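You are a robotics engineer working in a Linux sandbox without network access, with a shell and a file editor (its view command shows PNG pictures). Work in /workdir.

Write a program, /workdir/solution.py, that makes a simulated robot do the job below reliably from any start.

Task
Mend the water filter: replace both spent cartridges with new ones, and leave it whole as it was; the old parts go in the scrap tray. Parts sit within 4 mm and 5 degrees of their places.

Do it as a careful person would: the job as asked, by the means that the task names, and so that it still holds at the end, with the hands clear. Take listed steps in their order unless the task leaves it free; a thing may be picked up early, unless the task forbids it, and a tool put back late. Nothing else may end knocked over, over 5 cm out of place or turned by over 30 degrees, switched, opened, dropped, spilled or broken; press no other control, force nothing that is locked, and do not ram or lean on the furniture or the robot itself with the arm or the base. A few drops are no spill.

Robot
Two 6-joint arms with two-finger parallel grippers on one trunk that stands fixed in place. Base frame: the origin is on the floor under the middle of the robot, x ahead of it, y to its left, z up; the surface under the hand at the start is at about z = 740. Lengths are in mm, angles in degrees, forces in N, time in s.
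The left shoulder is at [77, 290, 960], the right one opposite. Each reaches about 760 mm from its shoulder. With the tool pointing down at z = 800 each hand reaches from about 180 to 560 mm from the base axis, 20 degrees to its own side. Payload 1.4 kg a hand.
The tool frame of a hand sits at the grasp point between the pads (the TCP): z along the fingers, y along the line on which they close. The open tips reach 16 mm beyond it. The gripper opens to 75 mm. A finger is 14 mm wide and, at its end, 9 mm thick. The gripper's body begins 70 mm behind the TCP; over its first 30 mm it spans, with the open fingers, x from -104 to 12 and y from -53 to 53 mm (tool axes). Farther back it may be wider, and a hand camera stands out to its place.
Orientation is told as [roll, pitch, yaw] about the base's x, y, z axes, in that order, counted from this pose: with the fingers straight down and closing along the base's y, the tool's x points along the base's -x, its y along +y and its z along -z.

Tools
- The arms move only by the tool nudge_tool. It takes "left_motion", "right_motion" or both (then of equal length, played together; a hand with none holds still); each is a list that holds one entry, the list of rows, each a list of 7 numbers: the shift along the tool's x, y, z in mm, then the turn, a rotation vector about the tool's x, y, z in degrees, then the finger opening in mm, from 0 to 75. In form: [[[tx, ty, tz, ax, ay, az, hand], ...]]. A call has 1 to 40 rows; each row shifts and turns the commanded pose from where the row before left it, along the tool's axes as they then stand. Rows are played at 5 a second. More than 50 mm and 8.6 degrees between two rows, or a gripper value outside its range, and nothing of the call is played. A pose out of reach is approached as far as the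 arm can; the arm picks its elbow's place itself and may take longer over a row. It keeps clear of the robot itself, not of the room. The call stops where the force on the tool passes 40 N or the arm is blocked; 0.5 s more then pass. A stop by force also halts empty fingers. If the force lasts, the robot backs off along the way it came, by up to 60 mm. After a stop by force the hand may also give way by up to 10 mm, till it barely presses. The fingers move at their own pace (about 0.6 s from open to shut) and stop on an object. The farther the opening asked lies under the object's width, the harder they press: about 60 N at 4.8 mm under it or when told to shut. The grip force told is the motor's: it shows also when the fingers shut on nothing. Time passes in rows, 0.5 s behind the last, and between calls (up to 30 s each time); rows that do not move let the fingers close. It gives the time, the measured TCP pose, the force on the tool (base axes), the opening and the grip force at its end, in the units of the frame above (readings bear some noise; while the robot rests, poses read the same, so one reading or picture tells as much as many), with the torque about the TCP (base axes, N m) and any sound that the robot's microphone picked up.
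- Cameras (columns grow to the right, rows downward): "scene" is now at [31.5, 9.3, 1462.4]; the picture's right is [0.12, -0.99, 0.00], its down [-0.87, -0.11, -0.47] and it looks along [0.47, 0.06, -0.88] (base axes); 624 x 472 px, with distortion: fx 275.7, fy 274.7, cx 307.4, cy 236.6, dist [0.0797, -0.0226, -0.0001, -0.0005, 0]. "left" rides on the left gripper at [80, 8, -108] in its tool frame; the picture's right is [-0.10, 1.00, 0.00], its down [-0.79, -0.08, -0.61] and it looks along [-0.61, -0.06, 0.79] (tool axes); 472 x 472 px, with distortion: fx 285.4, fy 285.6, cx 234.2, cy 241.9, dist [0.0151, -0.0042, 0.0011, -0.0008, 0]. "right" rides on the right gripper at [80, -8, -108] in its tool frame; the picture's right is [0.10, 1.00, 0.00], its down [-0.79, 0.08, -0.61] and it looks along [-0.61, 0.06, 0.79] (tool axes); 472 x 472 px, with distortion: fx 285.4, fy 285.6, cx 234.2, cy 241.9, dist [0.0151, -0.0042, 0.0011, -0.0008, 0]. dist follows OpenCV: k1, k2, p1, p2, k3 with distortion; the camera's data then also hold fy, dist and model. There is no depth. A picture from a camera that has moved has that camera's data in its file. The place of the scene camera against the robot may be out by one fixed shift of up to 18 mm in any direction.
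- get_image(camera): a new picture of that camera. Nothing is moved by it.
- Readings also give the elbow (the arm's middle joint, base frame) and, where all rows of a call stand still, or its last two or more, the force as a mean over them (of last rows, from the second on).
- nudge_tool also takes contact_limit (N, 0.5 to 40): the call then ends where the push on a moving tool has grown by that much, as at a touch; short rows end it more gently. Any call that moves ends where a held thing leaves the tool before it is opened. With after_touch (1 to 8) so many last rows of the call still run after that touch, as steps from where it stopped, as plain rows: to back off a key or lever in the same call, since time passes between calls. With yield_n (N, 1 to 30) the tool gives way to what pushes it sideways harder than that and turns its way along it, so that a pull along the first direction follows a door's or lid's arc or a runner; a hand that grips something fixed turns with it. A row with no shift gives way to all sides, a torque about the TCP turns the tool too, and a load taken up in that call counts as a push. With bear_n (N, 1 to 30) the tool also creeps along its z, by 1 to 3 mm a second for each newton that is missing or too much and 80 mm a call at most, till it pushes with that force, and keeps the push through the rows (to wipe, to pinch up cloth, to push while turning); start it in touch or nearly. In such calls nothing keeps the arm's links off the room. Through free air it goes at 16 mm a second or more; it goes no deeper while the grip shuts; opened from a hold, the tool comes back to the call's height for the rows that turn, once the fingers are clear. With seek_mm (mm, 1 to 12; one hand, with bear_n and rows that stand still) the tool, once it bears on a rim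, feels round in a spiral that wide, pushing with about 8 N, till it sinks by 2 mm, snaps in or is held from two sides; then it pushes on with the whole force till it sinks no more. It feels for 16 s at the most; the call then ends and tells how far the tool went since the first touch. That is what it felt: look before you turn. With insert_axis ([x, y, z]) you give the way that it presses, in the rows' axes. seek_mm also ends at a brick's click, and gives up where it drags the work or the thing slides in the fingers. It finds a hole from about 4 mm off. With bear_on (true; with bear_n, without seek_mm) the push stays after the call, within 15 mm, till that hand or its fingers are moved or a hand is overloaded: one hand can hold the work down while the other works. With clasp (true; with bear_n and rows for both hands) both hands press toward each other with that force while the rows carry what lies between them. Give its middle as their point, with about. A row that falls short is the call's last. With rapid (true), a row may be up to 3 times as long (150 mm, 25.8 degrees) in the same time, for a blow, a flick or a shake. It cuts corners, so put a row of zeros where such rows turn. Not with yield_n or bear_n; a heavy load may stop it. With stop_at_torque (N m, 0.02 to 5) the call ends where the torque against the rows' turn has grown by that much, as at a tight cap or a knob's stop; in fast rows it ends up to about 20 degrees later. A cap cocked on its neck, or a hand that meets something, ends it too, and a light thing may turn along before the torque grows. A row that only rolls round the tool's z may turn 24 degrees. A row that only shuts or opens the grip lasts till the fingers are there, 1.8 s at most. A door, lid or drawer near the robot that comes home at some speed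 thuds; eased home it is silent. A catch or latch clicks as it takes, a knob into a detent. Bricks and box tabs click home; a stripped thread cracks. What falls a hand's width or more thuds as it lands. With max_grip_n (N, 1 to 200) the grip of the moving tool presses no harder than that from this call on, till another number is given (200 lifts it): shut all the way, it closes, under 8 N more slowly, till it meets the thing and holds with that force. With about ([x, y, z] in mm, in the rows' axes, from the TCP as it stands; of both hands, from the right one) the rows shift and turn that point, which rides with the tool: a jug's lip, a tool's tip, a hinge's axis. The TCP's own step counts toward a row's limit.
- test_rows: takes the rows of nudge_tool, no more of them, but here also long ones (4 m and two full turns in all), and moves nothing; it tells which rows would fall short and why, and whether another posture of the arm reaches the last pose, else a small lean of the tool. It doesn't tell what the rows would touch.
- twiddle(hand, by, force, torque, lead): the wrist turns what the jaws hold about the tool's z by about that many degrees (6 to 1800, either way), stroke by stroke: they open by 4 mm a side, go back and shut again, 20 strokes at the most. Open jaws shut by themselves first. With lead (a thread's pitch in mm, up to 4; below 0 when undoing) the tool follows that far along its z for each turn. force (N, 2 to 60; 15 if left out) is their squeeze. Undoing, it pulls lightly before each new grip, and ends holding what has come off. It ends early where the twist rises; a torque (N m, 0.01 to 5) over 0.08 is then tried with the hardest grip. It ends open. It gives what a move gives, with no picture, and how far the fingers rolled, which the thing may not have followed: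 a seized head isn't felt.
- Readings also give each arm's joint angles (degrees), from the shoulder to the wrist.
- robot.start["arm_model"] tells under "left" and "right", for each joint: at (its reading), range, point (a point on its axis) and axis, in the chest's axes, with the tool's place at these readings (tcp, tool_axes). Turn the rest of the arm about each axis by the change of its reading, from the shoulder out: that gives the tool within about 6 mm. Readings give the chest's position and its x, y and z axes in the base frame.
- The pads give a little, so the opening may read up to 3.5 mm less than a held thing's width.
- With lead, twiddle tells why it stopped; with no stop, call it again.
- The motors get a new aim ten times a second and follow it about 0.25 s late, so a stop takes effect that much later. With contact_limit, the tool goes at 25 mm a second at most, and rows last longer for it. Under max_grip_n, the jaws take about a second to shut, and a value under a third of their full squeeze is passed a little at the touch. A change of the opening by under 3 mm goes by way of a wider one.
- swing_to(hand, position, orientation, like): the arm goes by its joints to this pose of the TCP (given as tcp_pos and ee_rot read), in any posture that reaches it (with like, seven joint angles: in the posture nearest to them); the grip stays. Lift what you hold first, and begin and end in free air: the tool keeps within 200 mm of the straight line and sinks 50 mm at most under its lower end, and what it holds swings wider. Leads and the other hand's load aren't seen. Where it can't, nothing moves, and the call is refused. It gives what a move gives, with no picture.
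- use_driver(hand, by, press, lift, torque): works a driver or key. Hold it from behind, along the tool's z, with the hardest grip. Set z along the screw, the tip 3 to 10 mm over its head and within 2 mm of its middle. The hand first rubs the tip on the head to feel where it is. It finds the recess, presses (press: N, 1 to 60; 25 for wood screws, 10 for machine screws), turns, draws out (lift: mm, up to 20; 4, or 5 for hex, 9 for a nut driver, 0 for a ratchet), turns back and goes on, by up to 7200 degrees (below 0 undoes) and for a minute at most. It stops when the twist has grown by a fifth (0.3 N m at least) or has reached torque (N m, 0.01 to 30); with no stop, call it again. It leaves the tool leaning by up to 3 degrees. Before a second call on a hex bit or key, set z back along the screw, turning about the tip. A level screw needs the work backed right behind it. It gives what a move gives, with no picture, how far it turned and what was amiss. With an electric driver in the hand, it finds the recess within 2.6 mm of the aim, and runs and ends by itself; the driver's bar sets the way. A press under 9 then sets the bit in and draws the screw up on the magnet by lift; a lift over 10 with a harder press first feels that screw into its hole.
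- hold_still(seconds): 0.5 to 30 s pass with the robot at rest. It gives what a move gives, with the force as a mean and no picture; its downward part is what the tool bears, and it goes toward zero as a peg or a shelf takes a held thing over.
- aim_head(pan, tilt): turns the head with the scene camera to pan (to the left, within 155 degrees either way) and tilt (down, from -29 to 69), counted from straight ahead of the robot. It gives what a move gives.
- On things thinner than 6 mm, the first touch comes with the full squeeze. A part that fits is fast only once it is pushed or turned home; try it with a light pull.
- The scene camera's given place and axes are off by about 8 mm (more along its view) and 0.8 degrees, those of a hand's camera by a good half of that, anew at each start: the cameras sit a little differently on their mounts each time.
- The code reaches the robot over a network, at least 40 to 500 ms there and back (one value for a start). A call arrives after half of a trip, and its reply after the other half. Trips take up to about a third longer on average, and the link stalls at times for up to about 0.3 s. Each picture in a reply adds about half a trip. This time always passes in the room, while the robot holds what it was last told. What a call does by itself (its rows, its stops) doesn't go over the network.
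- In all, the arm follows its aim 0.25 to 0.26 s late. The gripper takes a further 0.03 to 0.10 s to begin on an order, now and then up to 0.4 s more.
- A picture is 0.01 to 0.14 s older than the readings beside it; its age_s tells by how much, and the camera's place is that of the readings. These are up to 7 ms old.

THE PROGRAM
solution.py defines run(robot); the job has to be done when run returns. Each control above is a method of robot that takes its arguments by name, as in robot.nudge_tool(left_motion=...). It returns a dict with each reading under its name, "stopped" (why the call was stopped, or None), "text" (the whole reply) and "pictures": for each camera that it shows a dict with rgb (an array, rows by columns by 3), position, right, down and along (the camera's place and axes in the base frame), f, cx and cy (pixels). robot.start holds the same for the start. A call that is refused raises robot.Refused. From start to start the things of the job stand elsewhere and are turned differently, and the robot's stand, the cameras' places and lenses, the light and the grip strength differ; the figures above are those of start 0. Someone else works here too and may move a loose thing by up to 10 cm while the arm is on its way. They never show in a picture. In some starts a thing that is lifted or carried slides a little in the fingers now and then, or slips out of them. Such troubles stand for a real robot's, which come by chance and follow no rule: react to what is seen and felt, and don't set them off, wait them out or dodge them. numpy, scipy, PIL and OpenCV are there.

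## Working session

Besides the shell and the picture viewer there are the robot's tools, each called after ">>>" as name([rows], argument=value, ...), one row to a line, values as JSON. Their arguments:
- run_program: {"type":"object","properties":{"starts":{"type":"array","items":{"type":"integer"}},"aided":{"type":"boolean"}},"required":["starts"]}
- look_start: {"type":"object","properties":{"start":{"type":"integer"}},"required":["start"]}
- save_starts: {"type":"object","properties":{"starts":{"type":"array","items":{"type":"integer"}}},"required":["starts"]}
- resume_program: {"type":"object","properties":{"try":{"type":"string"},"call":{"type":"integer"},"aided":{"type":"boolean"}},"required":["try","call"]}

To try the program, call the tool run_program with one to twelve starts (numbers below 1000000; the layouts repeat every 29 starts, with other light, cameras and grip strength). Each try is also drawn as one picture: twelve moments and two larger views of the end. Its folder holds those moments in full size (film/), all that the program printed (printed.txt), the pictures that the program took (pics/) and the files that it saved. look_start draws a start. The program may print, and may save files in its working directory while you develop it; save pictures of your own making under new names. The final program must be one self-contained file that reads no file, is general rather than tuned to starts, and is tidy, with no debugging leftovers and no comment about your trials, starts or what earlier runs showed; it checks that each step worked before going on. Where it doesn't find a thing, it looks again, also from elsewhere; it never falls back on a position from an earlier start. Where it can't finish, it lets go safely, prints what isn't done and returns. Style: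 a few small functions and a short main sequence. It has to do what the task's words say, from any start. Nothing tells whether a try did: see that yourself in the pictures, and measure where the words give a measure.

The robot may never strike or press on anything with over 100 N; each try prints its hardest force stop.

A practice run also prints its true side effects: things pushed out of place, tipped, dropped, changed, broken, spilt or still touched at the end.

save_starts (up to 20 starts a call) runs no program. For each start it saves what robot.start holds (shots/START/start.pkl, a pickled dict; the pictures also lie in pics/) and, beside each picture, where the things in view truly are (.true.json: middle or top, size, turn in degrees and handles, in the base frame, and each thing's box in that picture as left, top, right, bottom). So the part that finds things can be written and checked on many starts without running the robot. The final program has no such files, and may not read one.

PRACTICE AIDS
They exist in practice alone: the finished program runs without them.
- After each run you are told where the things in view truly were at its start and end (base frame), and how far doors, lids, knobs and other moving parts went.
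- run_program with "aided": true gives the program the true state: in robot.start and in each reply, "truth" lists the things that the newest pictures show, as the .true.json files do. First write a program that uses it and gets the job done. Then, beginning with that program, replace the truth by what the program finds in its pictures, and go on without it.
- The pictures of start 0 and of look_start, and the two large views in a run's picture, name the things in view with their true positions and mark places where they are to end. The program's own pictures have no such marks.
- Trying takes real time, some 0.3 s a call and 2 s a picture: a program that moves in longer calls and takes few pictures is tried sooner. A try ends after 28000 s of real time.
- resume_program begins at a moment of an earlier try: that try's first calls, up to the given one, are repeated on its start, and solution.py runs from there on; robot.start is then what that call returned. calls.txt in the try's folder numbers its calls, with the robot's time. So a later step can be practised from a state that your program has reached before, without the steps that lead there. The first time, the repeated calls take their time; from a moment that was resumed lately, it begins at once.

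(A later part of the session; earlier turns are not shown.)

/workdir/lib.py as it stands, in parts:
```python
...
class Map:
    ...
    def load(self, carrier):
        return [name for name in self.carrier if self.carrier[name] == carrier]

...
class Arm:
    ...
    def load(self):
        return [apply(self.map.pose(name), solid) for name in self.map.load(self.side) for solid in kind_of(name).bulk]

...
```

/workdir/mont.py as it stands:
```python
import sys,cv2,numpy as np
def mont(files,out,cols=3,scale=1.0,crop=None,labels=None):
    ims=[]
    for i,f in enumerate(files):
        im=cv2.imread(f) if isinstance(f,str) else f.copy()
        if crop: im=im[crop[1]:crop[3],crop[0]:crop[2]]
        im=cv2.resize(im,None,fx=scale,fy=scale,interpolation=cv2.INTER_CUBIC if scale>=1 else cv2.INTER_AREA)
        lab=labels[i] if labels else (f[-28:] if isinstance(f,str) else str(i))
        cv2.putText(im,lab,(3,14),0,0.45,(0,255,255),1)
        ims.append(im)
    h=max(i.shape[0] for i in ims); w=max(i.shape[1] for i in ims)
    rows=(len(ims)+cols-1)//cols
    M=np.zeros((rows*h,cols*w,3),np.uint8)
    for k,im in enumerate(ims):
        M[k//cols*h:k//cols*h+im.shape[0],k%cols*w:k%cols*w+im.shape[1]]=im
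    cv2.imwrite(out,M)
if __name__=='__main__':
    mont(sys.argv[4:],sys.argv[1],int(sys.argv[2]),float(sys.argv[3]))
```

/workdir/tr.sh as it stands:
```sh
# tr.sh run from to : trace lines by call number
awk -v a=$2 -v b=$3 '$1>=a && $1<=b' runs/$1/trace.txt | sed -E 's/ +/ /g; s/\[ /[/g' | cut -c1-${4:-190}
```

>>> run_program(starts=[58,59,60,61,62,63,64,65,67,68,69,70], aided=true)

```text
start 58: the program ran to its end; ended at 500 s after 256 calls; force stops 0; side effects: none; picture: runs/023_start58/film.png
truly, at the start (base frame, mm): water filter middle [383.0, -38.0, 828.0], turned -104.0 degrees; filter hood middle [393.0, -18.0, 839.0], turned -104.0 degrees; fresh cartridge middle [320.0, 189.0, 794.0], turned -78.0 degrees; fresh cartridge middle [357.0, 279.0, 762.0], turned 52.0 degrees; spent cartridge middle [401.0, 18.0, 825.0], turned -104.0 degrees; spent cartridge middle [384.0, -54.0, 825.0], turned -104.0 degrees; filter scrap top [385.0, -240.0, 744.0], turned -90.0 degrees; scrap tray middle [385.0, -240.0, 755.0], turned -90.0 degrees; cartridge holder middle [437.0, 180.0, 751.0], turned -87.0 degrees; filter leaflet middle [602.0, -38.0, 873.0], turned -94.0 degrees
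truly, at the end (base frame, mm): water filter middle [383.0, -38.0, 828.0], turned -104.0 degrees; filter hood middle [392.0, -17.0, 839.0], turned -104.0 degrees; fresh cartridge middle [384.0, -55.0, 825.0], turned -80.0 degrees; fresh cartridge middle [401.0, 18.0, 825.0], turned -125.0 degrees; spent cartridge middle [334.0, -225.0, 766.0], turned 178.0 degrees; spent cartridge middle [433.0, -226.0, 766.0], turned 178.0 degrees; filter scrap top [385.0, -238.0, 744.0], turned -91.0 degrees; scrap tray middle [385.0, -238.0, 755.0], turned -91.0 degrees; cartridge holder middle [437.0, 180.0, 751.0], turned -87.0 degrees

calls 257 t 500.3 cpu 93

start 59: the program ran to its end; ended at 556 s after 301 calls; force stops 0; side effects: none; picture: runs/023_start59/film.png
truly, at the start (base frame, mm): water filter middle [487.0, 25.0, 828.0], turned -103.0 degrees; filter hood middle [497.0, 45.0, 839.0], turned -103.0 degrees; fresh cartridge middle [422.0, 289.0, 794.0], turned 37.0 degrees; fresh cartridge middle [565.0, 150.0, 762.0], turned 48.0 degrees; spent cartridge middle [505.0, 81.0, 825.0], turned -103.0 degrees; spent cartridge middle [489.0, 9.0, 825.0], turned -103.0 degrees; filter scrap top [485.0, -190.0, 744.0], turned -90.0 degrees; scrap tray middle [485.0, -190.0, 755.0], turned -90.0 degrees; cartridge holder middle [525.0, 250.0, 751.0], turned -114.0 degrees
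truly, at the end (base frame, mm): water filter middle [487.0, 25.0, 828.0], turned -103.0 degrees; filter hood middle [497.0, 46.0, 839.0], turned -103.0 degrees; fresh cartridge middle [488.0, 8.0, 825.0], turned -20.0 degrees; fresh cartridge middle [505.0, 80.0, 825.0], turned -24.0 degrees; spent cartridge middle [529.0, -190.0, 766.0], turned -179.0 degrees; spent cartridge middle [432.0, -177.0, 766.0], turned 179.0 degrees; filter scrap top [485.0, -190.0, 744.0], turned -90.0 degrees; scrap tray middle [485.0, -190.0, 755.0], turned -90.0 degrees; cartridge holder middle [524.0, 251.0, 751.0], turned -115.0 degrees

calls 302 t 555.5 cpu 92

start 60: the program ran to its end; ended at 545 s after 288 calls; force stops 0; side effects: none; picture: runs/023_start60/film.png
truly, at the start (base frame, mm): water filter middle [377.0, -20.0, 828.0], turned -82.0 degrees; filter hood middle [379.0, 2.0, 839.0], turned -82.0 degrees; fresh cartridge middle [527.0, 249.0, 794.0], turned 38.0 degrees; fresh cartridge middle [487.0, 276.0, 762.0], turned 120.0 degrees; spent cartridge middle [374.0, 39.0, 825.0], turned -82.0 degrees; spent cartridge middle [384.0, -34.0, 825.0], turned -82.0 degrees; filter scrap top [385.0, -240.0, 744.0], turned -90.0 degrees; scrap tray middle [385.0, -240.0, 755.0], turned -90.0 degrees; cartridge holder middle [401.0, 203.0, 751.0], turned -88.0 degrees
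truly, at the end (base frame, mm): water filter middle [377.0, -20.0, 828.0], turned -82.0 degrees; filter hood middle [379.0, 3.0, 839.0], turned -83.0 degrees; fresh cartridge middle [383.0, -34.0, 825.0], turned -14.0 degrees; fresh cartridge middle [373.0, 39.0, 825.0], turned 44.0 degrees; spent cartridge middle [326.0, -228.0, 766.0], turned -179.0 degrees; spent cartridge middle [438.0, -227.0, 766.0], turned 1.0 degrees; filter scrap top [385.0, -239.0, 744.0], turned -90.0 degrees; scrap tray middle [385.0, -239.0, 755.0], turned -90.0 degrees; cartridge holder middle [401.0, 203.0, 751.0], turned -88.0 degrees
truly, parts that move: door lever turns from 0 (shut) to 40 (open) degrees: -0 at the start, -0 to -0 on the way, -0 at the end

calls 289 t 545.2 cpu 95

start 61: the program ran to its end; ended at 535 s after 278 calls; force stops 0; side effects: none; picture: runs/023_start61/film.png
truly, at the start (base frame, mm): water filter middle [437.0, -65.0, 828.0], turned -84.0 degrees; filter hood middle [439.0, -43.0, 839.0], turned -84.0 degrees; fresh cartridge middle [447.0, 122.0, 794.0], turned 78.0 degrees; fresh cartridge middle [653.0, 171.0, 762.0], turned -98.0 degrees; spent cartridge middle [435.0, -7.0, 825.0], turned -84.0 degrees; spent cartridge middle [443.0, -80.0, 825.0], turned -84.0 degrees; filter scrap top [485.0, -290.0, 744.0], turned -90.0 degrees; scrap tray middle [485.0, -290.0, 755.0], turned -90.0 degrees; filter leaflet middle [700.0, -121.0, 873.0], turned -91.0 degrees
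truly, at the end (base frame, mm): water filter middle [437.0, -65.0, 828.0], turned -84.0 degrees; filter hood middle [440.0, -45.0, 839.0], turned -84.0 degrees; fresh cartridge middle [443.0, -80.0, 825.0], turned 55.0 degrees; fresh cartridge middle [435.0, -7.0, 825.0], turned 108.0 degrees; spent cartridge middle [535.0, -326.0, 798.0], turned -120.0 degrees; spent cartridge middle [451.0, -277.0, 766.0], turned 0.0 degrees; filter scrap top [485.0, -290.0, 744.0], turned -90.0 degrees; scrap tray middle [485.0, -290.0, 755.0], turned -90.0 degrees
truly, parts that move: door lever turns from 0 (shut) to 40 (open) degrees: -0 at the start, -0 to -0 on the way, -0 at the end

calls 279 t 534.9 cpu 90

start 62: the program ran to its end; ended at 500 s after 280 calls; force stops 0; side effects: none; picture: runs/023_start62/film.png
truly, at the start (base frame, mm): water filter middle [515.0, 37.0, 828.0], turned -92.0 degrees; filter hood middle [521.0, 58.0, 839.0], turned -92.0 degrees; fresh cartridge middle [412.0, 267.0, 794.0], turned -81.0 degrees; fresh cartridge middle [399.0, 192.0, 794.0], turned -66.0 degrees; spent cartridge middle [522.0, 95.0, 825.0], turned -92.0 degrees; spent cartridge middle [520.0, 21.0, 825.0], turned -92.0 degrees; filter scrap top [485.0, -190.0, 744.0], turned -90.0 degrees; scrap tray middle [485.0, -190.0, 755.0], turned -90.0 degrees; cartridge holder middle [520.0, 250.0, 751.0], turned -90.0 degrees; filter leaflet middle [710.0, 47.0, 873.0], turned -90.0 degrees
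truly, at the end (base frame, mm): water filter middle [512.0, 36.0, 828.0], turned -90.0 degrees; filter hood middle [515.0, 58.0, 839.0], turned -90.0 degrees; fresh cartridge middle [516.0, 94.0, 825.0], turned -141.0 degrees; fresh cartridge middle [516.0, 20.0, 825.0], turned -126.0 degrees; spent cartridge middle [470.0, -156.0, 766.0], turned -92.0 degrees; spent cartridge middle [466.0, -216.0, 766.0], turned -89.0 degrees; filter scrap top [485.0, -190.0, 744.0], turned -90.0 degrees; cartridge holder middle [520.0, 250.0, 751.0], turned -90.0 degrees

calls 281 t 499.6 cpu 81

start 63: the program ran to its end; ended at 519 s after 256 calls; force stops 0; side effects: none; picture: runs/023_start63/film.png
truly, at the start (base frame, mm): water filter middle [332.0, -141.0, 828.0], turned -91.0 degrees; filter hood middle [337.0, -119.0, 839.0], turned -91.0 degrees; fresh cartridge middle [448.0, 190.0, 794.0], turned 131.0 degrees; fresh cartridge middle [426.0, 100.0, 802.0], turned -123.0 degrees; spent cartridge middle [338.0, -82.0, 825.0], turned -91.0 degrees; spent cartridge middle [336.0, -156.0, 825.0], turned -91.0 degrees; filter scrap top [385.0, -340.0, 744.0], turned -90.0 degrees; scrap tray middle [385.0, -340.0, 755.0], turned -90.0 degrees; filter leaflet middle [604.0, -172.0, 873.0], turned -88.0 degrees; cartridge holder middle [405.0, 79.0, 751.0], turned -57.0 degrees
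truly, at the end (base frame, mm): water filter middle [332.0, -141.0, 828.0], turned -91.0 degrees; filter hood middle [337.0, -121.0, 839.0], turned -91.0 degrees; fresh cartridge middle [336.0, -157.0, 825.0], turned 86.0 degrees; fresh cartridge middle [338.0, -83.0, 825.0], turned -138.0 degrees; spent cartridge middle [421.0, -327.0, 766.0], turned 178.0 degrees; spent cartridge middle [332.0, -326.0, 766.0], turned 179.0 degrees; filter scrap top [385.0, -339.0, 744.0], turned -90.0 degrees; scrap tray middle [385.0, -339.0, 755.0], turned -90.0 degrees
truly, parts that move: door lever turns from 0 (shut) to 40 (open) degrees: -0 at the start, -0 to -0 on the way, -0 at the end

calls 257 t 518.9 cpu 86

start 64: the program ran to its end; ended at 491 s after 248 calls; force stops 0; side effects: none; picture: runs/023_start64/film.png
truly, at the start (base frame, mm): water filter middle [468.0, -42.0, 828.0], turned -83.0 degrees; filter hood middle [470.0, -20.0, 839.0], turned -83.0 degrees; fresh cartridge middle [360.0, -31.0, 794.0], turned 28.0 degrees; fresh cartridge middle [389.0, 183.0, 794.0], turned -72.0 degrees; spent cartridge middle [466.0, 17.0, 825.0], turned -83.0 degrees; spent cartridge middle [474.0, -57.0, 825.0], turned -83.0 degrees; filter scrap top [435.0, -240.0, 744.0], turned -90.0 degrees; scrap tray middle [435.0, -240.0, 755.0], turned -90.0 degrees; cartridge holder middle [470.0, 200.0, 751.0], turned -90.0 degrees; filter leaflet middle [669.0, -89.0, 873.0], turned -89.0 degrees
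truly, at the end (base frame, mm): water filter middle [468.0, -42.0, 828.0], turned -83.0 degrees; filter hood middle [470.0, -21.0, 839.0], turned -84.0 degrees; fresh cartridge middle [474.0, -57.0, 825.0], turned 4.0 degrees; fresh cartridge middle [466.0, 16.0, 825.0], turned -66.0 degrees; spent cartridge middle [494.0, -240.0, 766.0], turned 180.0 degrees; spent cartridge middle [382.0, -227.0, 766.0], turned 179.0 degrees; filter scrap top [435.0, -239.0, 744.0], turned -90.0 degrees; scrap tray middle [435.0, -239.0, 755.0], turned -90.0 degrees; cartridge holder middle [470.0, 200.0, 751.0], turned -90.0 degrees

calls 249 t 490.8 cpu 75

start 65: the program ran to its end; ended at 508 s after 241 calls; force stops 0; side effects: none; picture: runs/023_start65/film.png
truly, at the start (base frame, mm): water filter middle [408.0, 10.0, 828.0], turned -98.0 degrees; filter hood middle [415.0, 31.0, 839.0], turned -98.0 degrees; fresh cartridge middle [384.0, 236.0, 794.0], turned 73.0 degrees; fresh cartridge middle [518.0, 58.0, 794.0], turned 3.0 degrees; spent cartridge middle [421.0, 67.0, 825.0], turned -98.0 degrees; spent cartridge middle [410.0, -6.0, 825.0], turned -98.0 degrees; filter scrap top [435.0, -190.0, 744.0], turned -90.0 degrees; scrap tray middle [435.0, -190.0, 755.0], turned -90.0 degrees; cartridge holder middle [470.0, 250.0, 751.0], turned -90.0 degrees; filter leaflet middle [663.0, 32.0, 873.0], turned -90.0 degrees
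truly, at the end (base frame, mm): water filter middle [408.0, 10.0, 828.0], turned -98.0 degrees; filter hood middle [416.0, 30.0, 839.0], turned -98.0 degrees; fresh cartridge middle [410.0, -6.0, 825.0], turned -24.0 degrees; fresh cartridge middle [421.0, 67.0, 825.0], turned -19.0 degrees; spent cartridge middle [464.0, -190.0, 766.0], turned -180.0 degrees; spent cartridge middle [383.0, -176.0, 766.0], turned 179.0 degrees; filter scrap top [435.0, -189.0, 744.0], turned -90.0 degrees; cartridge holder middle [470.0, 250.0, 751.0], turned -90.0 degrees; scrap tray middle [435.0, -189.0, 755.0], turned -90.0 degrees

calls 242 t 507.9 cpu 72

start 67: the program ran to its end; ended at 462 s after 247 calls; force stops 0; side effects: none; picture: runs/023_start67/film.png
truly, at the start (base frame, mm): water filter middle [447.0, -36.0, 828.0], turned -87.0 degrees; filter hood middle [450.0, -14.0, 839.0], turned -87.0 degrees; fresh cartridge middle [385.0, 252.0, 794.0], turned 60.0 degrees; fresh cartridge middle [382.0, 172.0, 794.0], turned 141.0 degrees; spent cartridge middle [448.0, 23.0, 825.0], turned -87.0 degrees; spent cartridge middle [452.0, -51.0, 825.0], turned -87.0 degrees; filter scrap top [435.0, -240.0, 744.0], turned -90.0 degrees; scrap tray middle [435.0, -240.0, 755.0], turned -90.0 degrees; cartridge holder middle [470.0, 200.0, 751.0], turned -90.0 degrees; filter leaflet middle [649.0, 31.0, 873.0], turned -88.0 degrees
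truly, at the end (base frame, mm): water filter middle [447.0, -36.0, 828.0], turned -87.0 degrees; filter hood middle [451.0, -13.0, 839.0], turned -87.0 degrees; fresh cartridge middle [452.0, -51.0, 825.0], turned 48.0 degrees; fresh cartridge middle [448.0, 23.0, 825.0], turned 145.0 degrees; spent cartridge middle [492.0, -247.0, 766.0], turned -180.0 degrees; spent cartridge middle [400.0, -226.0, 766.0], turned -1.0 degrees; filter scrap top [435.0, -238.0, 744.0], turned -91.0 degrees; scrap tray middle [435.0, -238.0, 755.0], turned -91.0 degrees; cartridge holder middle [470.0, 200.0, 751.0], turned -90.0 degrees

calls 248 t 461.6 cpu 75

start 68: the program ran to its end; ended at 569 s after 248 calls; force stops 0; side effects: none; picture: runs/023_start68/film.png
truly, at the start (base frame, mm): water filter middle [392.0, -17.0, 828.0], turned -67.0 degrees; filter hood middle [388.0, 4.0, 839.0], turned -67.0 degrees; fresh cartridge middle [319.0, 254.0, 794.0], turned 171.0 degrees; fresh cartridge middle [302.0, 154.0, 794.0], turned 13.0 degrees; spent cartridge middle [373.0, 38.0, 825.0], turned -67.0 degrees; spent cartridge middle [402.0, -30.0, 825.0], turned -67.0 degrees; filter scrap top [385.0, -240.0, 744.0], turned -90.0 degrees; cartridge holder middle [420.0, 200.0, 751.0], turned -90.0 degrees; scrap tray middle [385.0, -240.0, 755.0], turned -90.0 degrees; filter leaflet middle [601.0, -17.0, 873.0], turned -90.0 degrees
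truly, at the end (base frame, mm): water filter middle [392.0, -17.0, 828.0], turned -67.0 degrees; filter hood middle [389.0, 4.0, 839.0], turned -67.0 degrees; fresh cartridge middle [374.0, 38.0, 825.0], turned 121.0 degrees; fresh cartridge middle [403.0, -30.0, 825.0], turned -86.0 degrees; spent cartridge middle [335.0, -228.0, 766.0], turned 178.0 degrees; spent cartridge middle [444.0, -229.0, 766.0], turned 179.0 degrees; filter scrap top [385.0, -239.0, 744.0], turned -90.0 degrees; scrap tray middle [385.0, -239.0, 755.0], turned -90.0 degrees; cartridge holder middle [420.0, 200.0, 751.0], turned -90.0 degrees

calls 249 t 569.2 cpu 76

start 69: the program ran to its end; ended at 482 s after 267 calls; force stops 0; side effects: none; picture: runs/023_start69/film.png
truly, at the start (base frame, mm): water filter middle [479.0, -77.0, 828.0], turned -87.0 degrees; filter hood middle [483.0, -55.0, 839.0], turned -87.0 degrees; fresh cartridge middle [399.0, 75.0, 794.0], turned 133.0 degrees; fresh cartridge middle [368.0, 200.0, 794.0], turned 77.0 degrees; spent cartridge middle [481.0, -18.0, 825.0], turned -87.0 degrees; spent cartridge middle [485.0, -92.0, 825.0], turned -87.0 degrees; filter scrap top [435.0, -290.0, 744.0], turned -90.0 degrees; scrap tray middle [435.0, -290.0, 755.0], turned -90.0 degrees; cartridge holder middle [470.0, 150.0, 751.0], turned -90.0 degrees; filter leaflet middle [655.0, -170.0, 873.0], turned -89.0 degrees
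truly, at the end (base frame, mm): water filter middle [479.0, -77.0, 828.0], turned -87.0 degrees; filter hood middle [483.0, -56.0, 839.0], turned -87.0 degrees; fresh cartridge middle [481.0, -19.0, 825.0], turned 121.0 degrees; fresh cartridge middle [485.0, -93.0, 825.0], turned 5.0 degrees; spent cartridge middle [439.0, -287.0, 766.0], turned 178.0 degrees; spent cartridge middle [394.0, -276.0, 766.0], turned 0.0 degrees; filter scrap top [435.0, -288.0, 744.0], turned -91.0 degrees; scrap tray middle [435.0, -288.0, 755.0], turned -91.0 degrees

calls 268 t 481.6 cpu 73

start 70: the program ran to its end; ended at 582 s after 264 calls; force stops 0; side effects: none; picture: runs/023_start70/film.png
truly, at the start (base frame, mm): water filter middle [459.0, 20.0, 828.0], turned -90.0 degrees; filter hood middle [463.0, 41.0, 839.0], turned -90.0 degrees; fresh cartridge middle [428.0, 205.0, 794.0], turned 35.0 degrees; fresh cartridge middle [566.0, -13.0, 794.0], turned -37.0 degrees; spent cartridge middle [463.0, 78.0, 825.0], turned -90.0 degrees; spent cartridge middle [464.0, 4.0, 825.0], turned -90.0 degrees; filter scrap top [485.0, -190.0, 744.0], turned -90.0 degrees; cartridge holder middle [520.0, 250.0, 751.0], turned -90.0 degrees; scrap tray middle [485.0, -190.0, 755.0], turned -90.0 degrees
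truly, at the end (base frame, mm): water filter middle [459.0, 20.0, 828.0], turned -90.0 degrees; filter hood middle [463.0, 42.0, 839.0], turned -91.0 degrees; fresh cartridge middle [464.0, 4.0, 825.0], turned -12.0 degrees; fresh cartridge middle [464.0, 78.0, 825.0], turned 9.0 degrees; spent cartridge middle [525.0, -181.0, 766.0], turned 180.0 degrees; spent cartridge middle [431.0, -178.0, 766.0], turned 179.0 degrees; filter scrap top [485.0, -190.0, 744.0], turned -90.0 degrees; cartridge holder middle [520.0, 250.0, 751.0], turned -90.0 degrees; scrap tray middle [485.0, -190.0, 755.0], turned -90.0 degrees

calls 265 t 582.0 cpu 81
```

>>> run_program(starts=[71,72,73,74,75,76,77,78,79,80,82,83], aided=true)

```text
start 71: the program ran to its end; ended at 491 s after 242 calls; force stops 0; side effects: none; picture: runs/024_start71/film.png
truly, at the start (base frame, mm): water filter middle [432.0, -50.0, 828.0], turned -86.0 degrees; filter hood middle [436.0, -28.0, 839.0], turned -86.0 degrees; fresh cartridge middle [385.0, 206.0, 794.0], turned -62.0 degrees; fresh cartridge middle [393.0, 110.0, 794.0], turned 9.0 degrees; spent cartridge middle [433.0, 9.0, 825.0], turned -86.0 degrees; spent cartridge middle [438.0, -65.0, 825.0], turned -86.0 degrees; filter scrap top [435.0, -290.0, 744.0], turned -90.0 degrees; scrap tray middle [435.0, -290.0, 755.0], turned -90.0 degrees; filter leaflet middle [668.0, -86.0, 873.0], turned -90.0 degrees; cartridge holder middle [470.0, 150.0, 751.0], turned -90.0 degrees
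truly, at the end (base frame, mm): water filter middle [432.0, -50.0, 828.0], turned -86.0 degrees; filter hood middle [435.0, -27.0, 839.0], turned -87.0 degrees; fresh cartridge middle [438.0, -65.0, 825.0], turned -58.0 degrees; fresh cartridge middle [434.0, 8.0, 825.0], turned -1.0 degrees; spent cartridge middle [483.0, -299.0, 766.0], turned 178.0 degrees; spent cartridge middle [395.0, -277.0, 766.0], turned 1.0 degrees; filter scrap top [435.0, -290.0, 744.0], turned -90.0 degrees; scrap tray middle [435.0, -290.0, 755.0], turned -90.0 degrees; cartridge holder middle [470.0, 150.0, 751.0], turned -90.0 degrees

calls 243 t 491.0 cpu 78

start 72: the program ran to its end; ended at 484 s after 249 calls; force stops 0; side effects: none; picture: runs/024_start72/film.png
truly, at the start (base frame, mm): water filter middle [338.0, -142.0, 828.0], turned -76.0 degrees; filter hood middle [338.0, -120.0, 839.0], turned -76.0 degrees; fresh cartridge middle [459.0, -46.0, 794.0], turned -22.0 degrees; fresh cartridge middle [321.0, 95.0, 794.0], turned 127.0 degrees; spent cartridge middle [328.0, -84.0, 825.0], turned -76.0 degrees; spent cartridge middle [347.0, -156.0, 825.0], turned -76.0 degrees; filter scrap top [385.0, -340.0, 744.0], turned -90.0 degrees; scrap tray middle [385.0, -340.0, 755.0], turned -90.0 degrees; cartridge holder middle [420.0, 100.0, 751.0], turned -90.0 degrees; filter leaflet middle [614.0, -115.0, 873.0], turned -90.0 degrees
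truly, at the end (base frame, mm): water filter middle [338.0, -142.0, 828.0], turned -76.0 degrees; filter hood middle [338.0, -121.0, 839.0], turned -76.0 degrees; fresh cartridge middle [347.0, -156.0, 825.0], turned -37.0 degrees; fresh cartridge middle [329.0, -85.0, 825.0], turned 126.0 degrees; spent cartridge middle [445.0, -341.0, 766.0], turned 180.0 degrees; spent cartridge middle [345.0, -328.0, 766.0], turned -1.0 degrees; filter scrap top [385.0, -340.0, 744.0], turned -90.0 degrees; scrap tray middle [385.0, -340.0, 755.0], turned -90.0 degrees

calls 250 t 484.0 cpu 70

start 73: the program ran to its end; ended at 451 s after 232 calls; force stops 0; side effects: none; picture: runs/024_start73/film.png
truly, at the start (base frame, mm): water filter middle [385.0, -124.0, 828.0], turned -87.0 degrees; filter hood middle [388.0, -103.0, 839.0], turned -87.0 degrees; fresh cartridge middle [512.0, -58.0, 794.0], turned -3.0 degrees; fresh cartridge middle [366.0, 54.0, 794.0], turned 32.0 degrees; spent cartridge middle [386.0, -66.0, 825.0], turned -87.0 degrees; spent cartridge middle [390.0, -139.0, 825.0], turned -87.0 degrees; filter scrap top [435.0, -340.0, 744.0], turned -90.0 degrees; scrap tray middle [435.0, -340.0, 755.0], turned -90.0 degrees; cartridge holder middle [470.0, 100.0, 751.0], turned -90.0 degrees; filter leaflet middle [666.0, -100.0, 873.0], turned -90.0 degrees
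truly, at the end (base frame, mm): water filter middle [385.0, -124.0, 828.0], turned -87.0 degrees; filter hood middle [388.0, -103.0, 839.0], turned -87.0 degrees; fresh cartridge middle [386.0, -66.0, 825.0], turned 1.0 degrees; fresh cartridge middle [390.0, -140.0, 825.0], turned 20.0 degrees; spent cartridge middle [479.0, -330.0, 766.0], turned 179.0 degrees; spent cartridge middle [385.0, -327.0, 766.0], turned 179.0 degrees; filter scrap top [435.0, -340.0, 744.0], turned -90.0 degrees; scrap tray middle [435.0, -340.0, 755.0], turned -90.0 degrees

calls 233 t 450.6 cpu 72

start 74: the program ran to its end; ended at 478 s after 254 calls; force stops 0; side effects: none; picture: runs/024_start74/film.png
truly, at the start (base frame, mm): water filter middle [414.0, -6.0, 828.0], turned -89.0 degrees; filter hood middle [418.0, 16.0, 839.0], turned -89.0 degrees; fresh cartridge middle [584.0, 217.0, 794.0], turned 177.0 degrees; fresh cartridge middle [364.0, 166.0, 794.0], turned 162.0 degrees; spent cartridge middle [417.0, 53.0, 825.0], turned -89.0 degrees; spent cartridge middle [419.0, -21.0, 825.0], turned -89.0 degrees; filter scrap top [435.0, -240.0, 744.0], turned -90.0 degrees; cartridge holder middle [470.0, 200.0, 751.0], turned -90.0 degrees; scrap tray middle [435.0, -240.0, 755.0], turned -90.0 degrees; filter leaflet middle [651.0, -76.0, 873.0], turned -93.0 degrees
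truly, at the end (base frame, mm): water filter middle [414.0, -6.0, 828.0], turned -89.0 degrees; filter hood middle [417.0, 16.0, 839.0], turned -90.0 degrees; fresh cartridge middle [418.0, 52.0, 825.0], turned 149.0 degrees; fresh cartridge middle [419.0, -22.0, 825.0], turned 164.0 degrees; spent cartridge middle [474.0, -231.0, 766.0], turned 179.0 degrees; spent cartridge middle [388.0, -226.0, 766.0], turned 0.0 degrees; filter scrap top [435.0, -239.0, 744.0], turned -91.0 degrees; scrap tray middle [435.0, -239.0, 755.0], turned -91.0 degrees; cartridge holder middle [470.0, 200.0, 751.0], turned -90.0 degrees
truly, parts that move: door lever turns from 0 (shut) to 40 (open) degrees: -0 at the start, -0 to -0 on the way, -0 at the end
204 the right arm was stopped;
calls 255 t 477.9 cpu 73

start 75: the program ran to its end; ended at 436 s after 233 calls; force stops 0; side effects: none; picture: runs/024_start75/film.png
truly, at the start (base frame, mm): water filter middle [482.0, -112.0, 828.0], turned -63.0 degrees; filter hood middle [476.0, -90.0, 839.0], turned -63.0 degrees; fresh cartridge middle [427.0, 63.0, 794.0], turned 111.0 degrees; fresh cartridge middle [442.0, 138.0, 794.0], turned 174.0 degrees; spent cartridge middle [460.0, -57.0, 825.0], turned -63.0 degrees; spent cartridge middle [493.0, -123.0, 825.0], turned -63.0 degrees; filter scrap top [485.0, -340.0, 744.0], turned -90.0 degrees; scrap tray middle [485.0, -340.0, 755.0], turned -90.0 degrees; cartridge holder middle [520.0, 100.0, 751.0], turned -90.0 degrees; filter leaflet middle [714.0, -98.0, 873.0], turned -91.0 degrees
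truly, at the end (base frame, mm): water filter middle [480.0, -112.0, 828.0], turned -62.0 degrees; filter hood middle [475.0, -91.0, 839.0], turned -61.0 degrees; fresh cartridge middle [492.0, -124.0, 825.0], turned 49.0 degrees; fresh cartridge middle [457.0, -59.0, 825.0], turned 142.0 degrees; spent cartridge middle [544.0, -348.0, 766.0], turned 0.0 degrees; spent cartridge middle [426.0, -328.0, 766.0], turned 0.0 degrees; filter scrap top [485.0, -340.0, 744.0], turned -90.0 degrees; scrap tray middle [485.0, -340.0, 755.0], turned -90.0 degrees

calls 234 t 436.1 cpu 76

start 76: the program ran to its end; ended at 541 s after 288 calls; force stops 0; side effects: none; picture: runs/024_start76/film.png
truly, at the start (base frame, mm): water filter middle [380.0, -48.0, 828.0], turned -91.0 degrees; filter hood middle [385.0, -27.0, 839.0], turned -91.0 degrees; fresh cartridge middle [399.0, 174.0, 762.0], turned -123.0 degrees; fresh cartridge middle [280.0, -12.0, 794.0], turned 9.0 degrees; spent cartridge middle [386.0, 10.0, 825.0], turned -91.0 degrees; spent cartridge middle [385.0, -64.0, 825.0], turned -91.0 degrees; filter scrap top [335.0, -240.0, 744.0], turned -90.0 degrees; scrap tray middle [335.0, -240.0, 755.0], turned -90.0 degrees; cartridge holder middle [308.0, 179.0, 751.0], turned -98.0 degrees; filter leaflet middle [567.0, -64.0, 873.0], turned -90.0 degrees
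truly, at the end (base frame, mm): water filter middle [380.0, -48.0, 828.0], turned -91.0 degrees; filter hood middle [385.0, -26.0, 839.0], turned -92.0 degrees; fresh cartridge middle [385.0, 10.0, 825.0], turned -90.0 degrees; fresh cartridge middle [384.0, -64.0, 825.0], turned 9.0 degrees; spent cartridge middle [282.0, -226.0, 766.0], turned -180.0 degrees; spent cartridge middle [389.0, -226.0, 766.0], turned 0.0 degrees; filter scrap top [335.0, -238.0, 744.0], turned -90.0 degrees; scrap tray middle [335.0, -238.0, 755.0], turned -90.0 degrees; cartridge holder middle [308.0, 179.0, 751.0], turned -98.0 degrees; door lever middle [692.0, 512.0, 1021.0], turned to -0.0 degrees (shut 0.0, open 40.0)
truly, parts that move: door lever turns from 0 (shut) to 40 (open) degrees: -0 at the start, -0 to -0 on the way, -0 at the end

calls 289 t 540.6 cpu 85

start 77: the program ran to its end; ended at 481 s after 238 calls; force stops 0; side effects: none; picture: runs/024_start77/film.png
truly, at the start (base frame, mm): water filter middle [436.0, -8.0, 828.0], turned -111.0 degrees; filter hood middle [448.0, 10.0, 839.0], turned -111.0 degrees; fresh cartridge middle [406.0, 241.0, 794.0], turned -30.0 degrees; fresh cartridge middle [365.0, 164.0, 794.0], turned -57.0 degrees; spent cartridge middle [461.0, 45.0, 825.0], turned -111.0 degrees; spent cartridge middle [435.0, -24.0, 825.0], turned -111.0 degrees; filter scrap top [435.0, -240.0, 744.0], turned -90.0 degrees; scrap tray middle [435.0, -240.0, 755.0], turned -90.0 degrees; cartridge holder middle [470.0, 200.0, 751.0], turned -90.0 degrees; filter leaflet middle [664.0, -15.0, 873.0], turned -90.0 degrees
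truly, at the end (base frame, mm): water filter middle [436.0, -8.0, 828.0], turned -111.0 degrees; filter hood middle [448.0, 11.0, 839.0], turned -112.0 degrees; fresh cartridge middle [435.0, -25.0, 825.0], turned -65.0 degrees; fresh cartridge middle [461.0, 44.0, 825.0], turned -33.0 degrees; spent cartridge middle [434.0, -231.0, 766.0], turned -1.0 degrees; spent cartridge middle [383.0, -227.0, 766.0], turned 178.0 degrees; filter scrap top [435.0, -239.0, 744.0], turned -90.0 degrees; scrap tray middle [435.0, -239.0, 755.0], turned -90.0 degrees; cartridge holder middle [470.0, 200.0, 751.0], turned -90.0 degrees

calls 239 t 480.9 cpu 76

start 78: the program ran to its end; ended at 582 s after 257 calls; force stops 0; side effects: none; picture: runs/024_start78/film.png
truly, at the start (base frame, mm): water filter middle [349.0, -59.0, 828.0], turned -96.0 degrees; filter hood middle [356.0, -38.0, 839.0], turned -96.0 degrees; fresh cartridge middle [409.0, 164.0, 762.0], turned 132.0 degrees; fresh cartridge middle [232.0, 15.0, 794.0], turned -4.0 degrees; spent cartridge middle [360.0, -1.0, 825.0], turned -96.0 degrees; spent cartridge middle [352.0, -75.0, 825.0], turned -96.0 degrees; filter scrap top [335.0, -290.0, 744.0], turned -90.0 degrees; cartridge holder middle [334.0, 153.0, 751.0], turned -92.0 degrees; scrap tray middle [335.0, -290.0, 755.0], turned -90.0 degrees; filter leaflet middle [551.0, -56.0, 873.0], turned -84.0 degrees
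truly, at the end (base frame, mm): water filter middle [349.0, -59.0, 828.0], turned -96.0 degrees; filter hood middle [355.0, -39.0, 839.0], turned -96.0 degrees; fresh cartridge middle [359.0, -3.0, 825.0], turned 54.0 degrees; fresh cartridge middle [352.0, -75.0, 825.0], turned 35.0 degrees; spent cartridge middle [395.0, -288.0, 766.0], turned 180.0 degrees; spent cartridge middle [298.0, -277.0, 766.0], turned 1.0 degrees; filter scrap top [335.0, -289.0, 744.0], turned -90.0 degrees; scrap tray middle [335.0, -289.0, 755.0], turned -90.0 degrees; cartridge holder middle [334.0, 153.0, 751.0], turned -92.0 degrees; door lever middle [692.0, 462.0, 1021.0], turned to -0.0 degrees (shut 0.0, open 40.0)
truly, parts that move: door lever turns from 0 (shut) to 40 (open) degrees: -0 at the start, -0 to -0 on the way, -0 at the end

calls 258 t 582.2 cpu 79

start 79: the program ran to its end; ended at 554 s after 298 calls; force stops 0; side effects: none; picture: runs/024_start79/film.png
truly, at the start (base frame, mm): water filter middle [440.0, -13.0, 828.0], turned -58.0 degrees; filter hood middle [433.0, 8.0, 839.0], turned -58.0 degrees; fresh cartridge middle [596.0, 238.0, 762.0], turned -86.0 degrees; fresh cartridge middle [406.0, 193.0, 794.0], turned 40.0 degrees; spent cartridge middle [413.0, 40.0, 825.0], turned -58.0 degrees; spent cartridge middle [452.0, -23.0, 825.0], turned -58.0 degrees; filter scrap top [435.0, -240.0, 744.0], turned -90.0 degrees; scrap tray middle [435.0, -240.0, 755.0], turned -90.0 degrees; cartridge holder middle [495.0, 204.0, 751.0], turned -87.0 degrees; filter leaflet middle [669.0, -29.0, 873.0], turned -90.0 degrees
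truly, at the end (base frame, mm): water filter middle [440.0, -13.0, 828.0], turned -58.0 degrees; filter hood middle [433.0, 7.0, 839.0], turned -59.0 degrees; fresh cartridge middle [413.0, 39.0, 825.0], turned -106.0 degrees; fresh cartridge middle [452.0, -23.0, 825.0], turned -3.0 degrees; spent cartridge middle [478.0, -245.0, 766.0], turned 178.0 degrees; spent cartridge middle [382.0, -226.0, 766.0], turned 179.0 degrees; filter scrap top [435.0, -239.0, 744.0], turned -90.0 degrees; scrap tray middle [435.0, -239.0, 755.0], turned -90.0 degrees; cartridge holder middle [495.0, 204.0, 751.0], turned -87.0 degrees
truly, parts that move: door lever turns from 0 (shut) to 40 (open) degrees: -0 at the start, -0 to -0 on the way, -0 at the end

calls 299 t 554.3 cpu 90

start 80: the program ran to its end; ended at 451 s after 243 calls; force stops 0; side effects: none; picture: runs/024_start80/film.png
truly, at the start (base frame, mm): water filter middle [505.0, 62.0, 828.0], turned -88.0 degrees; filter hood middle [509.0, 84.0, 839.0], turned -88.0 degrees; fresh cartridge middle [605.0, 329.0, 782.0], turned 56.0 degrees; fresh cartridge middle [437.0, 240.0, 794.0], turned 48.0 degrees; spent cartridge middle [507.0, 121.0, 825.0], turned -88.0 degrees; spent cartridge middle [510.0, 47.0, 825.0], turned -88.0 degrees; scrap tray middle [485.0, -140.0, 755.0], turned -90.0 degrees; cartridge holder middle [520.0, 300.0, 751.0], turned -90.0 degrees
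truly, at the end (base frame, mm): water filter middle [501.0, 61.0, 828.0], turned -86.0 degrees; filter hood middle [503.0, 81.0, 839.0], turned -86.0 degrees; fresh cartridge middle [501.0, 118.0, 825.0], turned -26.0 degrees; fresh cartridge middle [507.0, 46.0, 825.0], turned -8.0 degrees; spent cartridge middle [479.0, -95.0, 766.0], turned -90.0 degrees; spent cartridge middle [481.0, -170.0, 766.0], turned -89.0 degrees; filter scrap top [485.0, -140.0, 744.0], turned -90.0 degrees; cartridge holder middle [520.0, 300.0, 751.0], turned -90.0 degrees
truly, parts that move: door lever turns from 0 (shut) to 40 (open) degrees: -0 at the start, -0 to -0 on the way, -0 at the end

calls 244 t 450.9 cpu 72

start 82: the program ran to its end; ended at 565 s after 260 calls; force stops 0; side effects: none; picture: runs/024_start82/film.png
truly, at the start (base frame, mm): water filter middle [396.0, -24.0, 828.0], turned -81.0 degrees; filter hood middle [397.0, -2.0, 839.0], turned -81.0 degrees; fresh cartridge middle [512.0, 190.0, 794.0], turned 24.0 degrees; fresh cartridge middle [400.0, 155.0, 794.0], turned 110.0 degrees; spent cartridge middle [391.0, 34.0, 825.0], turned -81.0 degrees; spent cartridge middle [403.0, -39.0, 825.0], turned -81.0 degrees; filter scrap top [435.0, -240.0, 744.0], turned -90.0 degrees; scrap tray middle [435.0, -240.0, 755.0], turned -90.0 degrees; cartridge holder middle [470.0, 200.0, 751.0], turned -90.0 degrees; filter leaflet middle [663.0, -34.0, 873.0], turned -88.0 degrees
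truly, at the end (base frame, mm): water filter middle [396.0, -24.0, 828.0], turned -81.0 degrees; filter hood middle [398.0, -3.0, 839.0], turned -82.0 degrees; fresh cartridge middle [391.0, 34.0, 825.0], turned 3.0 degrees; fresh cartridge middle [402.0, -39.0, 825.0], turned 89.0 degrees; spent cartridge middle [494.0, -237.0, 766.0], turned 180.0 degrees; spent cartridge middle [389.0, -227.0, 766.0], turned 2.0 degrees; filter scrap top [434.0, -239.0, 744.0], turned -90.0 degrees; scrap tray middle [434.0, -239.0, 755.0], turned -90.0 degrees; cartridge holder middle [469.0, 200.0, 751.0], turned -90.0 degrees

calls 261 t 564.9 cpu 72

start 83: the program ran to its end; ended at 539 s after 244 calls; force stops 0; side effects: none; picture: runs/024_start83/film.png
truly, at the start (base frame, mm): water filter middle [347.0, 6.0, 828.0], turned -92.0 degrees; filter hood middle [353.0, 28.0, 839.0], turned -92.0 degrees; fresh cartridge middle [314.0, 287.0, 794.0], turned -128.0 degrees; fresh cartridge middle [451.0, -54.0, 794.0], turned -50.0 degrees; spent cartridge middle [354.0, 65.0, 825.0], turned -92.0 degrees; spent cartridge middle [351.0, -9.0, 825.0], turned -92.0 degrees; filter scrap top [385.0, -190.0, 744.0], turned -90.0 degrees; cartridge holder middle [420.0, 250.0, 751.0], turned -90.0 degrees; scrap tray middle [385.0, -190.0, 755.0], turned -90.0 degrees; filter leaflet middle [613.0, 72.0, 873.0], turned -93.0 degrees
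truly, at the end (base frame, mm): water filter middle [347.0, 6.0, 828.0], turned -92.0 degrees; filter hood middle [353.0, 27.0, 839.0], turned -92.0 degrees; fresh cartridge middle [352.0, -10.0, 825.0], turned 97.0 degrees; fresh cartridge middle [354.0, 63.0, 825.0], turned -7.0 degrees; spent cartridge middle [333.0, -177.0, 766.0], turned 179.0 degrees; spent cartridge middle [429.0, -178.0, 766.0], turned 180.0 degrees; filter scrap top [385.0, -189.0, 744.0], turned -90.0 degrees; cartridge holder middle [420.0, 250.0, 751.0], turned -90.0 degrees; scrap tray middle [385.0, -189.0, 755.0], turned -90.0 degrees

calls 245 t 538.8 cpu 73
```

```bash
cd /workdir; cat runs/024_start71/printed.txt | tail -5; ls runs/024_start71
```

```text
calls 243 t 491.0 cpu 78
calls.txt
film
film.png
log.pkl
ov
pics
printed.txt
solution.py
states.pkl
trace.txt
```

```bash
cd /workdir; sh tr.sh 024_start74 196 215 220; cat off.py | head -60; python3 - <<'E'
import pickle
L=pickle.load(open('runs/024_start83/log.pkl','rb'))
for n,k,r in L[::-1]:
    if 'truth' in r:
        for t in r['truth']: print(t)
        break
E
```

```text
196 381 =travel (392,-537,941 t40 h-29) r miss [0.1 -2.9 1. ] [-1. 0.2 0.1] F[2 -2 1] w74.7
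197 383 =move (392,-537,941 t40 h-29) r miss [-0.7 -0.4 2.5] [-0.2 -0.4 -0.2] F[-2 0 -1] w74.7
197 383 =settle r miss [-0.7 -0.4 2.5] [-0.2 -0.4 -0.2] F[-2 0 -1] w74.7
198 383 =look right hod ERR hood(2,-6,1|1)
199 385 =move (417,-551,907 t40 h-29) r miss [-0.3 -0.8 -0.1] [-0.1 0. -0.1] F[1 0 -1] w74.7
199 385 =settle r miss [-0.3 -0.8 -0.1] [-0.1 0. -0.1] F[1 0 -1] w74.7
200 385 =look right hod ERR hood(3,-6,1|1)
201 388 =move (437,-562,881 t40 h-29) r miss [1.4 -1. 1.9] [-0. -0.2 -0.1] F[-1 0 0] w74.7
202 389 =settle r miss [0.6 -0.2 0.6] [-0. -0. -0.1] F[-2 1 -1] w74.7
203 391 =jaws 0 F[-1 1 1] w59.1
204 393 !! stopped in row 7 (right hand): the held thing left the tool; the commanded pose is now the measured one None 
204 393 TROUBLE the right arm was stopped
204 393 recover 
205 395 =jaws 0 F[0 0 -1] w0.0
206 396 =jaws 75 F[1 0 1] w74.7
206 396 put_on_hood 
207 399 =travel (371,-515,873 t40 h-35) r miss [-4.4 2.8 -4.3] [-0.1 1.3 -0.1] F[0 1 -2] w74.7
208 399 =look right hod(-3,10,-1|2) ERR hood(2,-5,2|0)
208 399 pick hood
208 399 grasp right hood (449,-561,881 t43 h-36) grip (-0,-4,140 t40 h90)
209 402 =jaws 75 F[-1 1 -2] w74.7
210 404 =travel (405,-530,940 t43 h-36) r miss [3.1 0.1 8.1] [-0.4 -1.2 -0.1] F[1 -2 2] w74.7
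211 405 =move (405,-530,940 t43 h-36) r miss [-1.3 2.8 -4.4] [-0.2 0.7 -0.1] F[0 -1 -1] w74.7
211 405 =settle r miss [-1.3 2.8 -4.4] [-0.2 0.7 -0.1] F[0 -1 -1] w74.7
212 405 =look right hod ERR hood(3,-5,2|0)
213 408 =move (433,-549,908 t41 h-36) r miss [-0.7 2.6 -0.5] [-0.4 0.3 -0.1] F[2 -1 0] w74.7
"""offline helpers"""
import sys;sys.path.insert(0,'/workdir')
from lib import *
import lib,pickle,lay,time
from mont import mont
np.set_printoptions(precision=1,suppress=True,linewidth=200)
class Fake:
    def __init__(s,start): s.start=start;s.pics=dict(start['pictures'])
    def get_image(s,camera): return {'pictures':s.pics}
_pic=Sight.picture
def picture(s,camera):
    s.view=_pic(s,camera);return s.view
Sight.picture=picture
_vi=View.__init__
def vi(s,camera,p): _vi(s,camera,p);s.rgb=p['rgb']
View.__init__=vi
def draw(view,im,pose,looks,others,scale):
    sp,n,col,so=outline(view,pose,layered(view,pose,looks,others,view.hidden))
    if not len(sp): return
    px=view.project(apply(pose,sp));off,w=edges(view,px,n,col,2)
    for q,o,ww in zip(px,off,w): cv2.circle(im,tuple(((q+.5)*scale*16-8).astype(int)),14,(0,255,0) if ww>.3 and abs(o)<1 else (0,0,255),-1,cv2.LINE_AA,4)
def overlay(S,scale=1.5,bulk=False):
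    view=S.view;m=S.map
    im=view.rgb[...,::-1].copy();cs=cv2.findContours(view.hidden,cv2.RETR_LIST,cv2.CHAIN_APPROX_NONE)[0];cv2.drawContours(im,cs,-1,(255,0,255),1)
    im=cv2.resize(im,None,fx=scale,fy=scale,interpolation=cv2.INTER_CUBIC);eye=inv(m.eye(view))
    for n in m.carrier:
        if m.carrier[n]!='filter': draw(view,im,eye@m.place(n),S.looks(n),S.others(view,n),scale)
        if bulk:
            for b in kind_of(n).bulk:
                p=apply(eye@m.place(n),b)
                if p[:,2].min()>15: cv2.polylines(im,[cv2.convexHull((view.project(p)*scale).astype(np.int32))],True,(255,255,0),1)
    return im
TN={'tray':'scrap tray','filter':'water filter','leaflet':'filter leaflet','holder':'cartridge holder','hood':'filter hood','fresh':'fresh cartridge','spent':'spent cartridge'}
MID={'tray':(0,0,15),'filter':(20.8,-4.3,88),'leaflet':(0,0,133),'holder':(0,0,11),'hood':(0,0,69.5),'fresh':(0,0,-46),'spent':(0,0,-46)}
def errors(m,T):
    out={}
    for n in m.carrier:
        k=n.split()[0];c=apply(m.place(n),MID[k]);ts=[t for t in T if t['name']==TN[k]]
        if ts: t=min(ts,key=lambda t:norm(c-t['centre']));out[n]=(c-t['centre'],lean(m.place(n))-(t.get('tilt')or 0) if k in('fresh','spent') else (bearing(m.place(n)[:3,0])-t['yaw']+90)%180-90)
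    return out
def fmt(E): return ' '.join('%s(%.0f,%.0f,%.0f|%.0f)'%(n.replace(' ',''),*e,a) for n,(e,a) in E.items())
{'name': 'water filter', 'centre': [347.0, 6.0, 828.0], 'size': [207.0, 99.0, 176.0], 'yaw': -92.0, 'tilt': 0, 'foot_top_z': [740.0, 916.0]}
{'name': 'filter hood', 'centre': [353.0, 27.0, 839.0], 'size': [135.0, 60.0, 139.0], 'yaw': -92.0, 'tilt': 0, 'foot_top_z': [770.0, 909.0]}
{'name': 'fresh cartridge', 'centre': [352.0, -10.0, 825.0], 'size': [44.0, 44.0, 109.0], 'yaw': 97.0, 'tilt': 1, 'foot_top_z': [770.0, 879.0]}
{'name': 'fresh cartridge', 'centre': [354.0, 63.0, 825.0], 'size': [44.0, 44.0, 109.0], 'yaw': -7.0, 'tilt': 1, 'foot_top_z': [770.0, 880.0]}
{'name': 'spent cartridge', 'centre': [333.0, -177.0, 766.0], 'size': [44.0, 44.0, 109.0], 'yaw': 179.0, 'tilt': 90, 'foot_top_z': [735.0, 797.0]}
{'name': 'spent cartridge', 'centre': [429.0, -178.0, 766.0], 'size': [44.0, 44.0, 109.0], 'yaw': 180.0, 'tilt': 90, 'foot_top_z': [740.0, 792.0]}
{'name': 'filter scrap', 'top': [385.0, -189.0, 744.0], 'size': [134.0, 164.0], 'yaw': -90.0}
{'name': 'cartridge holder', 'centre': [420.0, 250.0, 751.0], 'size': [150.0, 70.0, 22.0], 'yaw': -90.0, 'tilt': 0, 'foot_top_z': [740.0, 762.0]}
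{'name': 'scrap tray', 'centre': [385.0, -189.0, 755.0], 'size': [140.0, 170.0, 30.0], 'yaw': -90.0, 'tilt': 0, 'foot_top_z': [740.0, 770.0]}
```

```bash
cd /workdir; cat > fin.py <<'E'
"""final offsets from the truth in aided runs"""
import pickle,sys,glob,numpy as np,os
def R(a): a=np.radians(a);return np.array([[np.cos(a),-np.sin(a)],[np.sin(a),np.cos(a)]])
for d in sorted(sum([glob.glob('runs/%s*'%a) for a in sys.argv[1:]],[])):
    if not os.path.exists(d+'/log.pkl'): continue
    L=pickle.load(open(d+'/log.pkl','rb'));T=[r['truth'] for n,k,r in L if 'truth' in r]
    if not T: continue
    def get(T,n): return [t for t in T if t['name']==n]
    t0=next(t for t in T if get(t,'water filter') and get(t,'filter hood') and len(get(t,'spent cartridge'))==2)
    t1=next((t for t in T[::-1] if get(t,'water filter') and get(t,'filter hood') and len(get(t,'fresh cartridge'))==2),None)
    def rel(T,t): f=get(T,'water filter')[0];return np.r_[R(-f['yaw'])@(np.array(t['centre'])-f['centre'])[:2],t['centre'][2]]
    out=[]
    for t in get(t1,'fresh cartridge'): out.append('%.1f/%d'%(min(np.linalg.norm(rel(t1,t)-rel(t0,s)) for s in get(t0,'spent cartridge')),t['tilt']))
    h=get(t1,'filter hood')[0];out.append('hood %.1f/%d/%d'%(np.linalg.norm(rel(t1,h)-rel(t0,get(t0,'filter hood')[0])),h['yaw']-get(t1,'water filter')[0]['yaw'],h['tilt']))
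    f0,f1=get(t0,'water filter')[0],get(t1,'water filter')[0]
    out.append('filter %.0f/%d'%(np.linalg.norm(np.subtract(f0['centre'],f1['centre'])),f1['yaw']-f0['yaw']))
    print(d[5:],*out)
E
python3 fin.py 023 024
```

```text
023_start58 1.0/0 0.0/0 hood 1.4/0/0 filter 0/0
023_start59 1.4/0 1.0/1 hood 1.0/0/0 filter 0/0
023_start60 1.0/0 1.0/0 hood 1.0/-1/0 filter 0/0
023_start61 0.0/0 0.0/0 hood 2.2/0/0 filter 0/0
023_start62 1.0/1 1.6/1 hood 2.4/0/0 filter 3/2
023_start63 1.0/1 1.0/1 hood 2.0/0/0 filter 0/0
023_start64 0.0/1 1.0/1 hood 1.0/-1/0 filter 0/0
023_start65 0.0/0 0.0/1 hood 1.4/0/0 filter 0/0
023_start67 0.0/0 0.0/0 hood 1.4/0/0 filter 0/0
023_start68 1.0/1 1.0/1 hood 1.0/0/0 filter 0/0
023_start69 1.0/0 1.0/1 hood 1.0/0/0 filter 0/0
023_start70 0.0/0 1.0/1 hood 1.0/-1/0 filter 0/0
024_start71 0.0/0 1.4/0 hood 1.4/-1/0 filter 0/0
024_start72 0.0/1 1.4/1 hood 1.0/0/0 filter 0/0
024_start73 0.0/1 1.0/0 hood 0.0/0/0 filter 0/0
024_start74 1.4/1 1.0/1 hood 1.0/-1/0 filter 0/0
024_start75 1.4/1 1.6/0 hood 1.6/1/0 filter 2/1
024_start76 1.0/0 1.0/1 hood 1.0/-1/0 filter 0/0
024_start77 1.0/1 1.0/1 hood 1.0/-1/0 filter 0/0
024_start78 2.2/2 0.0/0 hood 1.4/0/0 filter 0/0
024_start79 1.0/0 0.0/1 hood 1.0/-1/0 filter 0/0
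024_start80 2.0/2 0.5/0 hood 2.5/0/0 filter 4/2
024_start82 0.0/0 1.0/1 hood 1.4/-1/0 filter 0/0
024_start83 1.4/1 2.0/1 hood 1.0/0/0 filter 0/0
```

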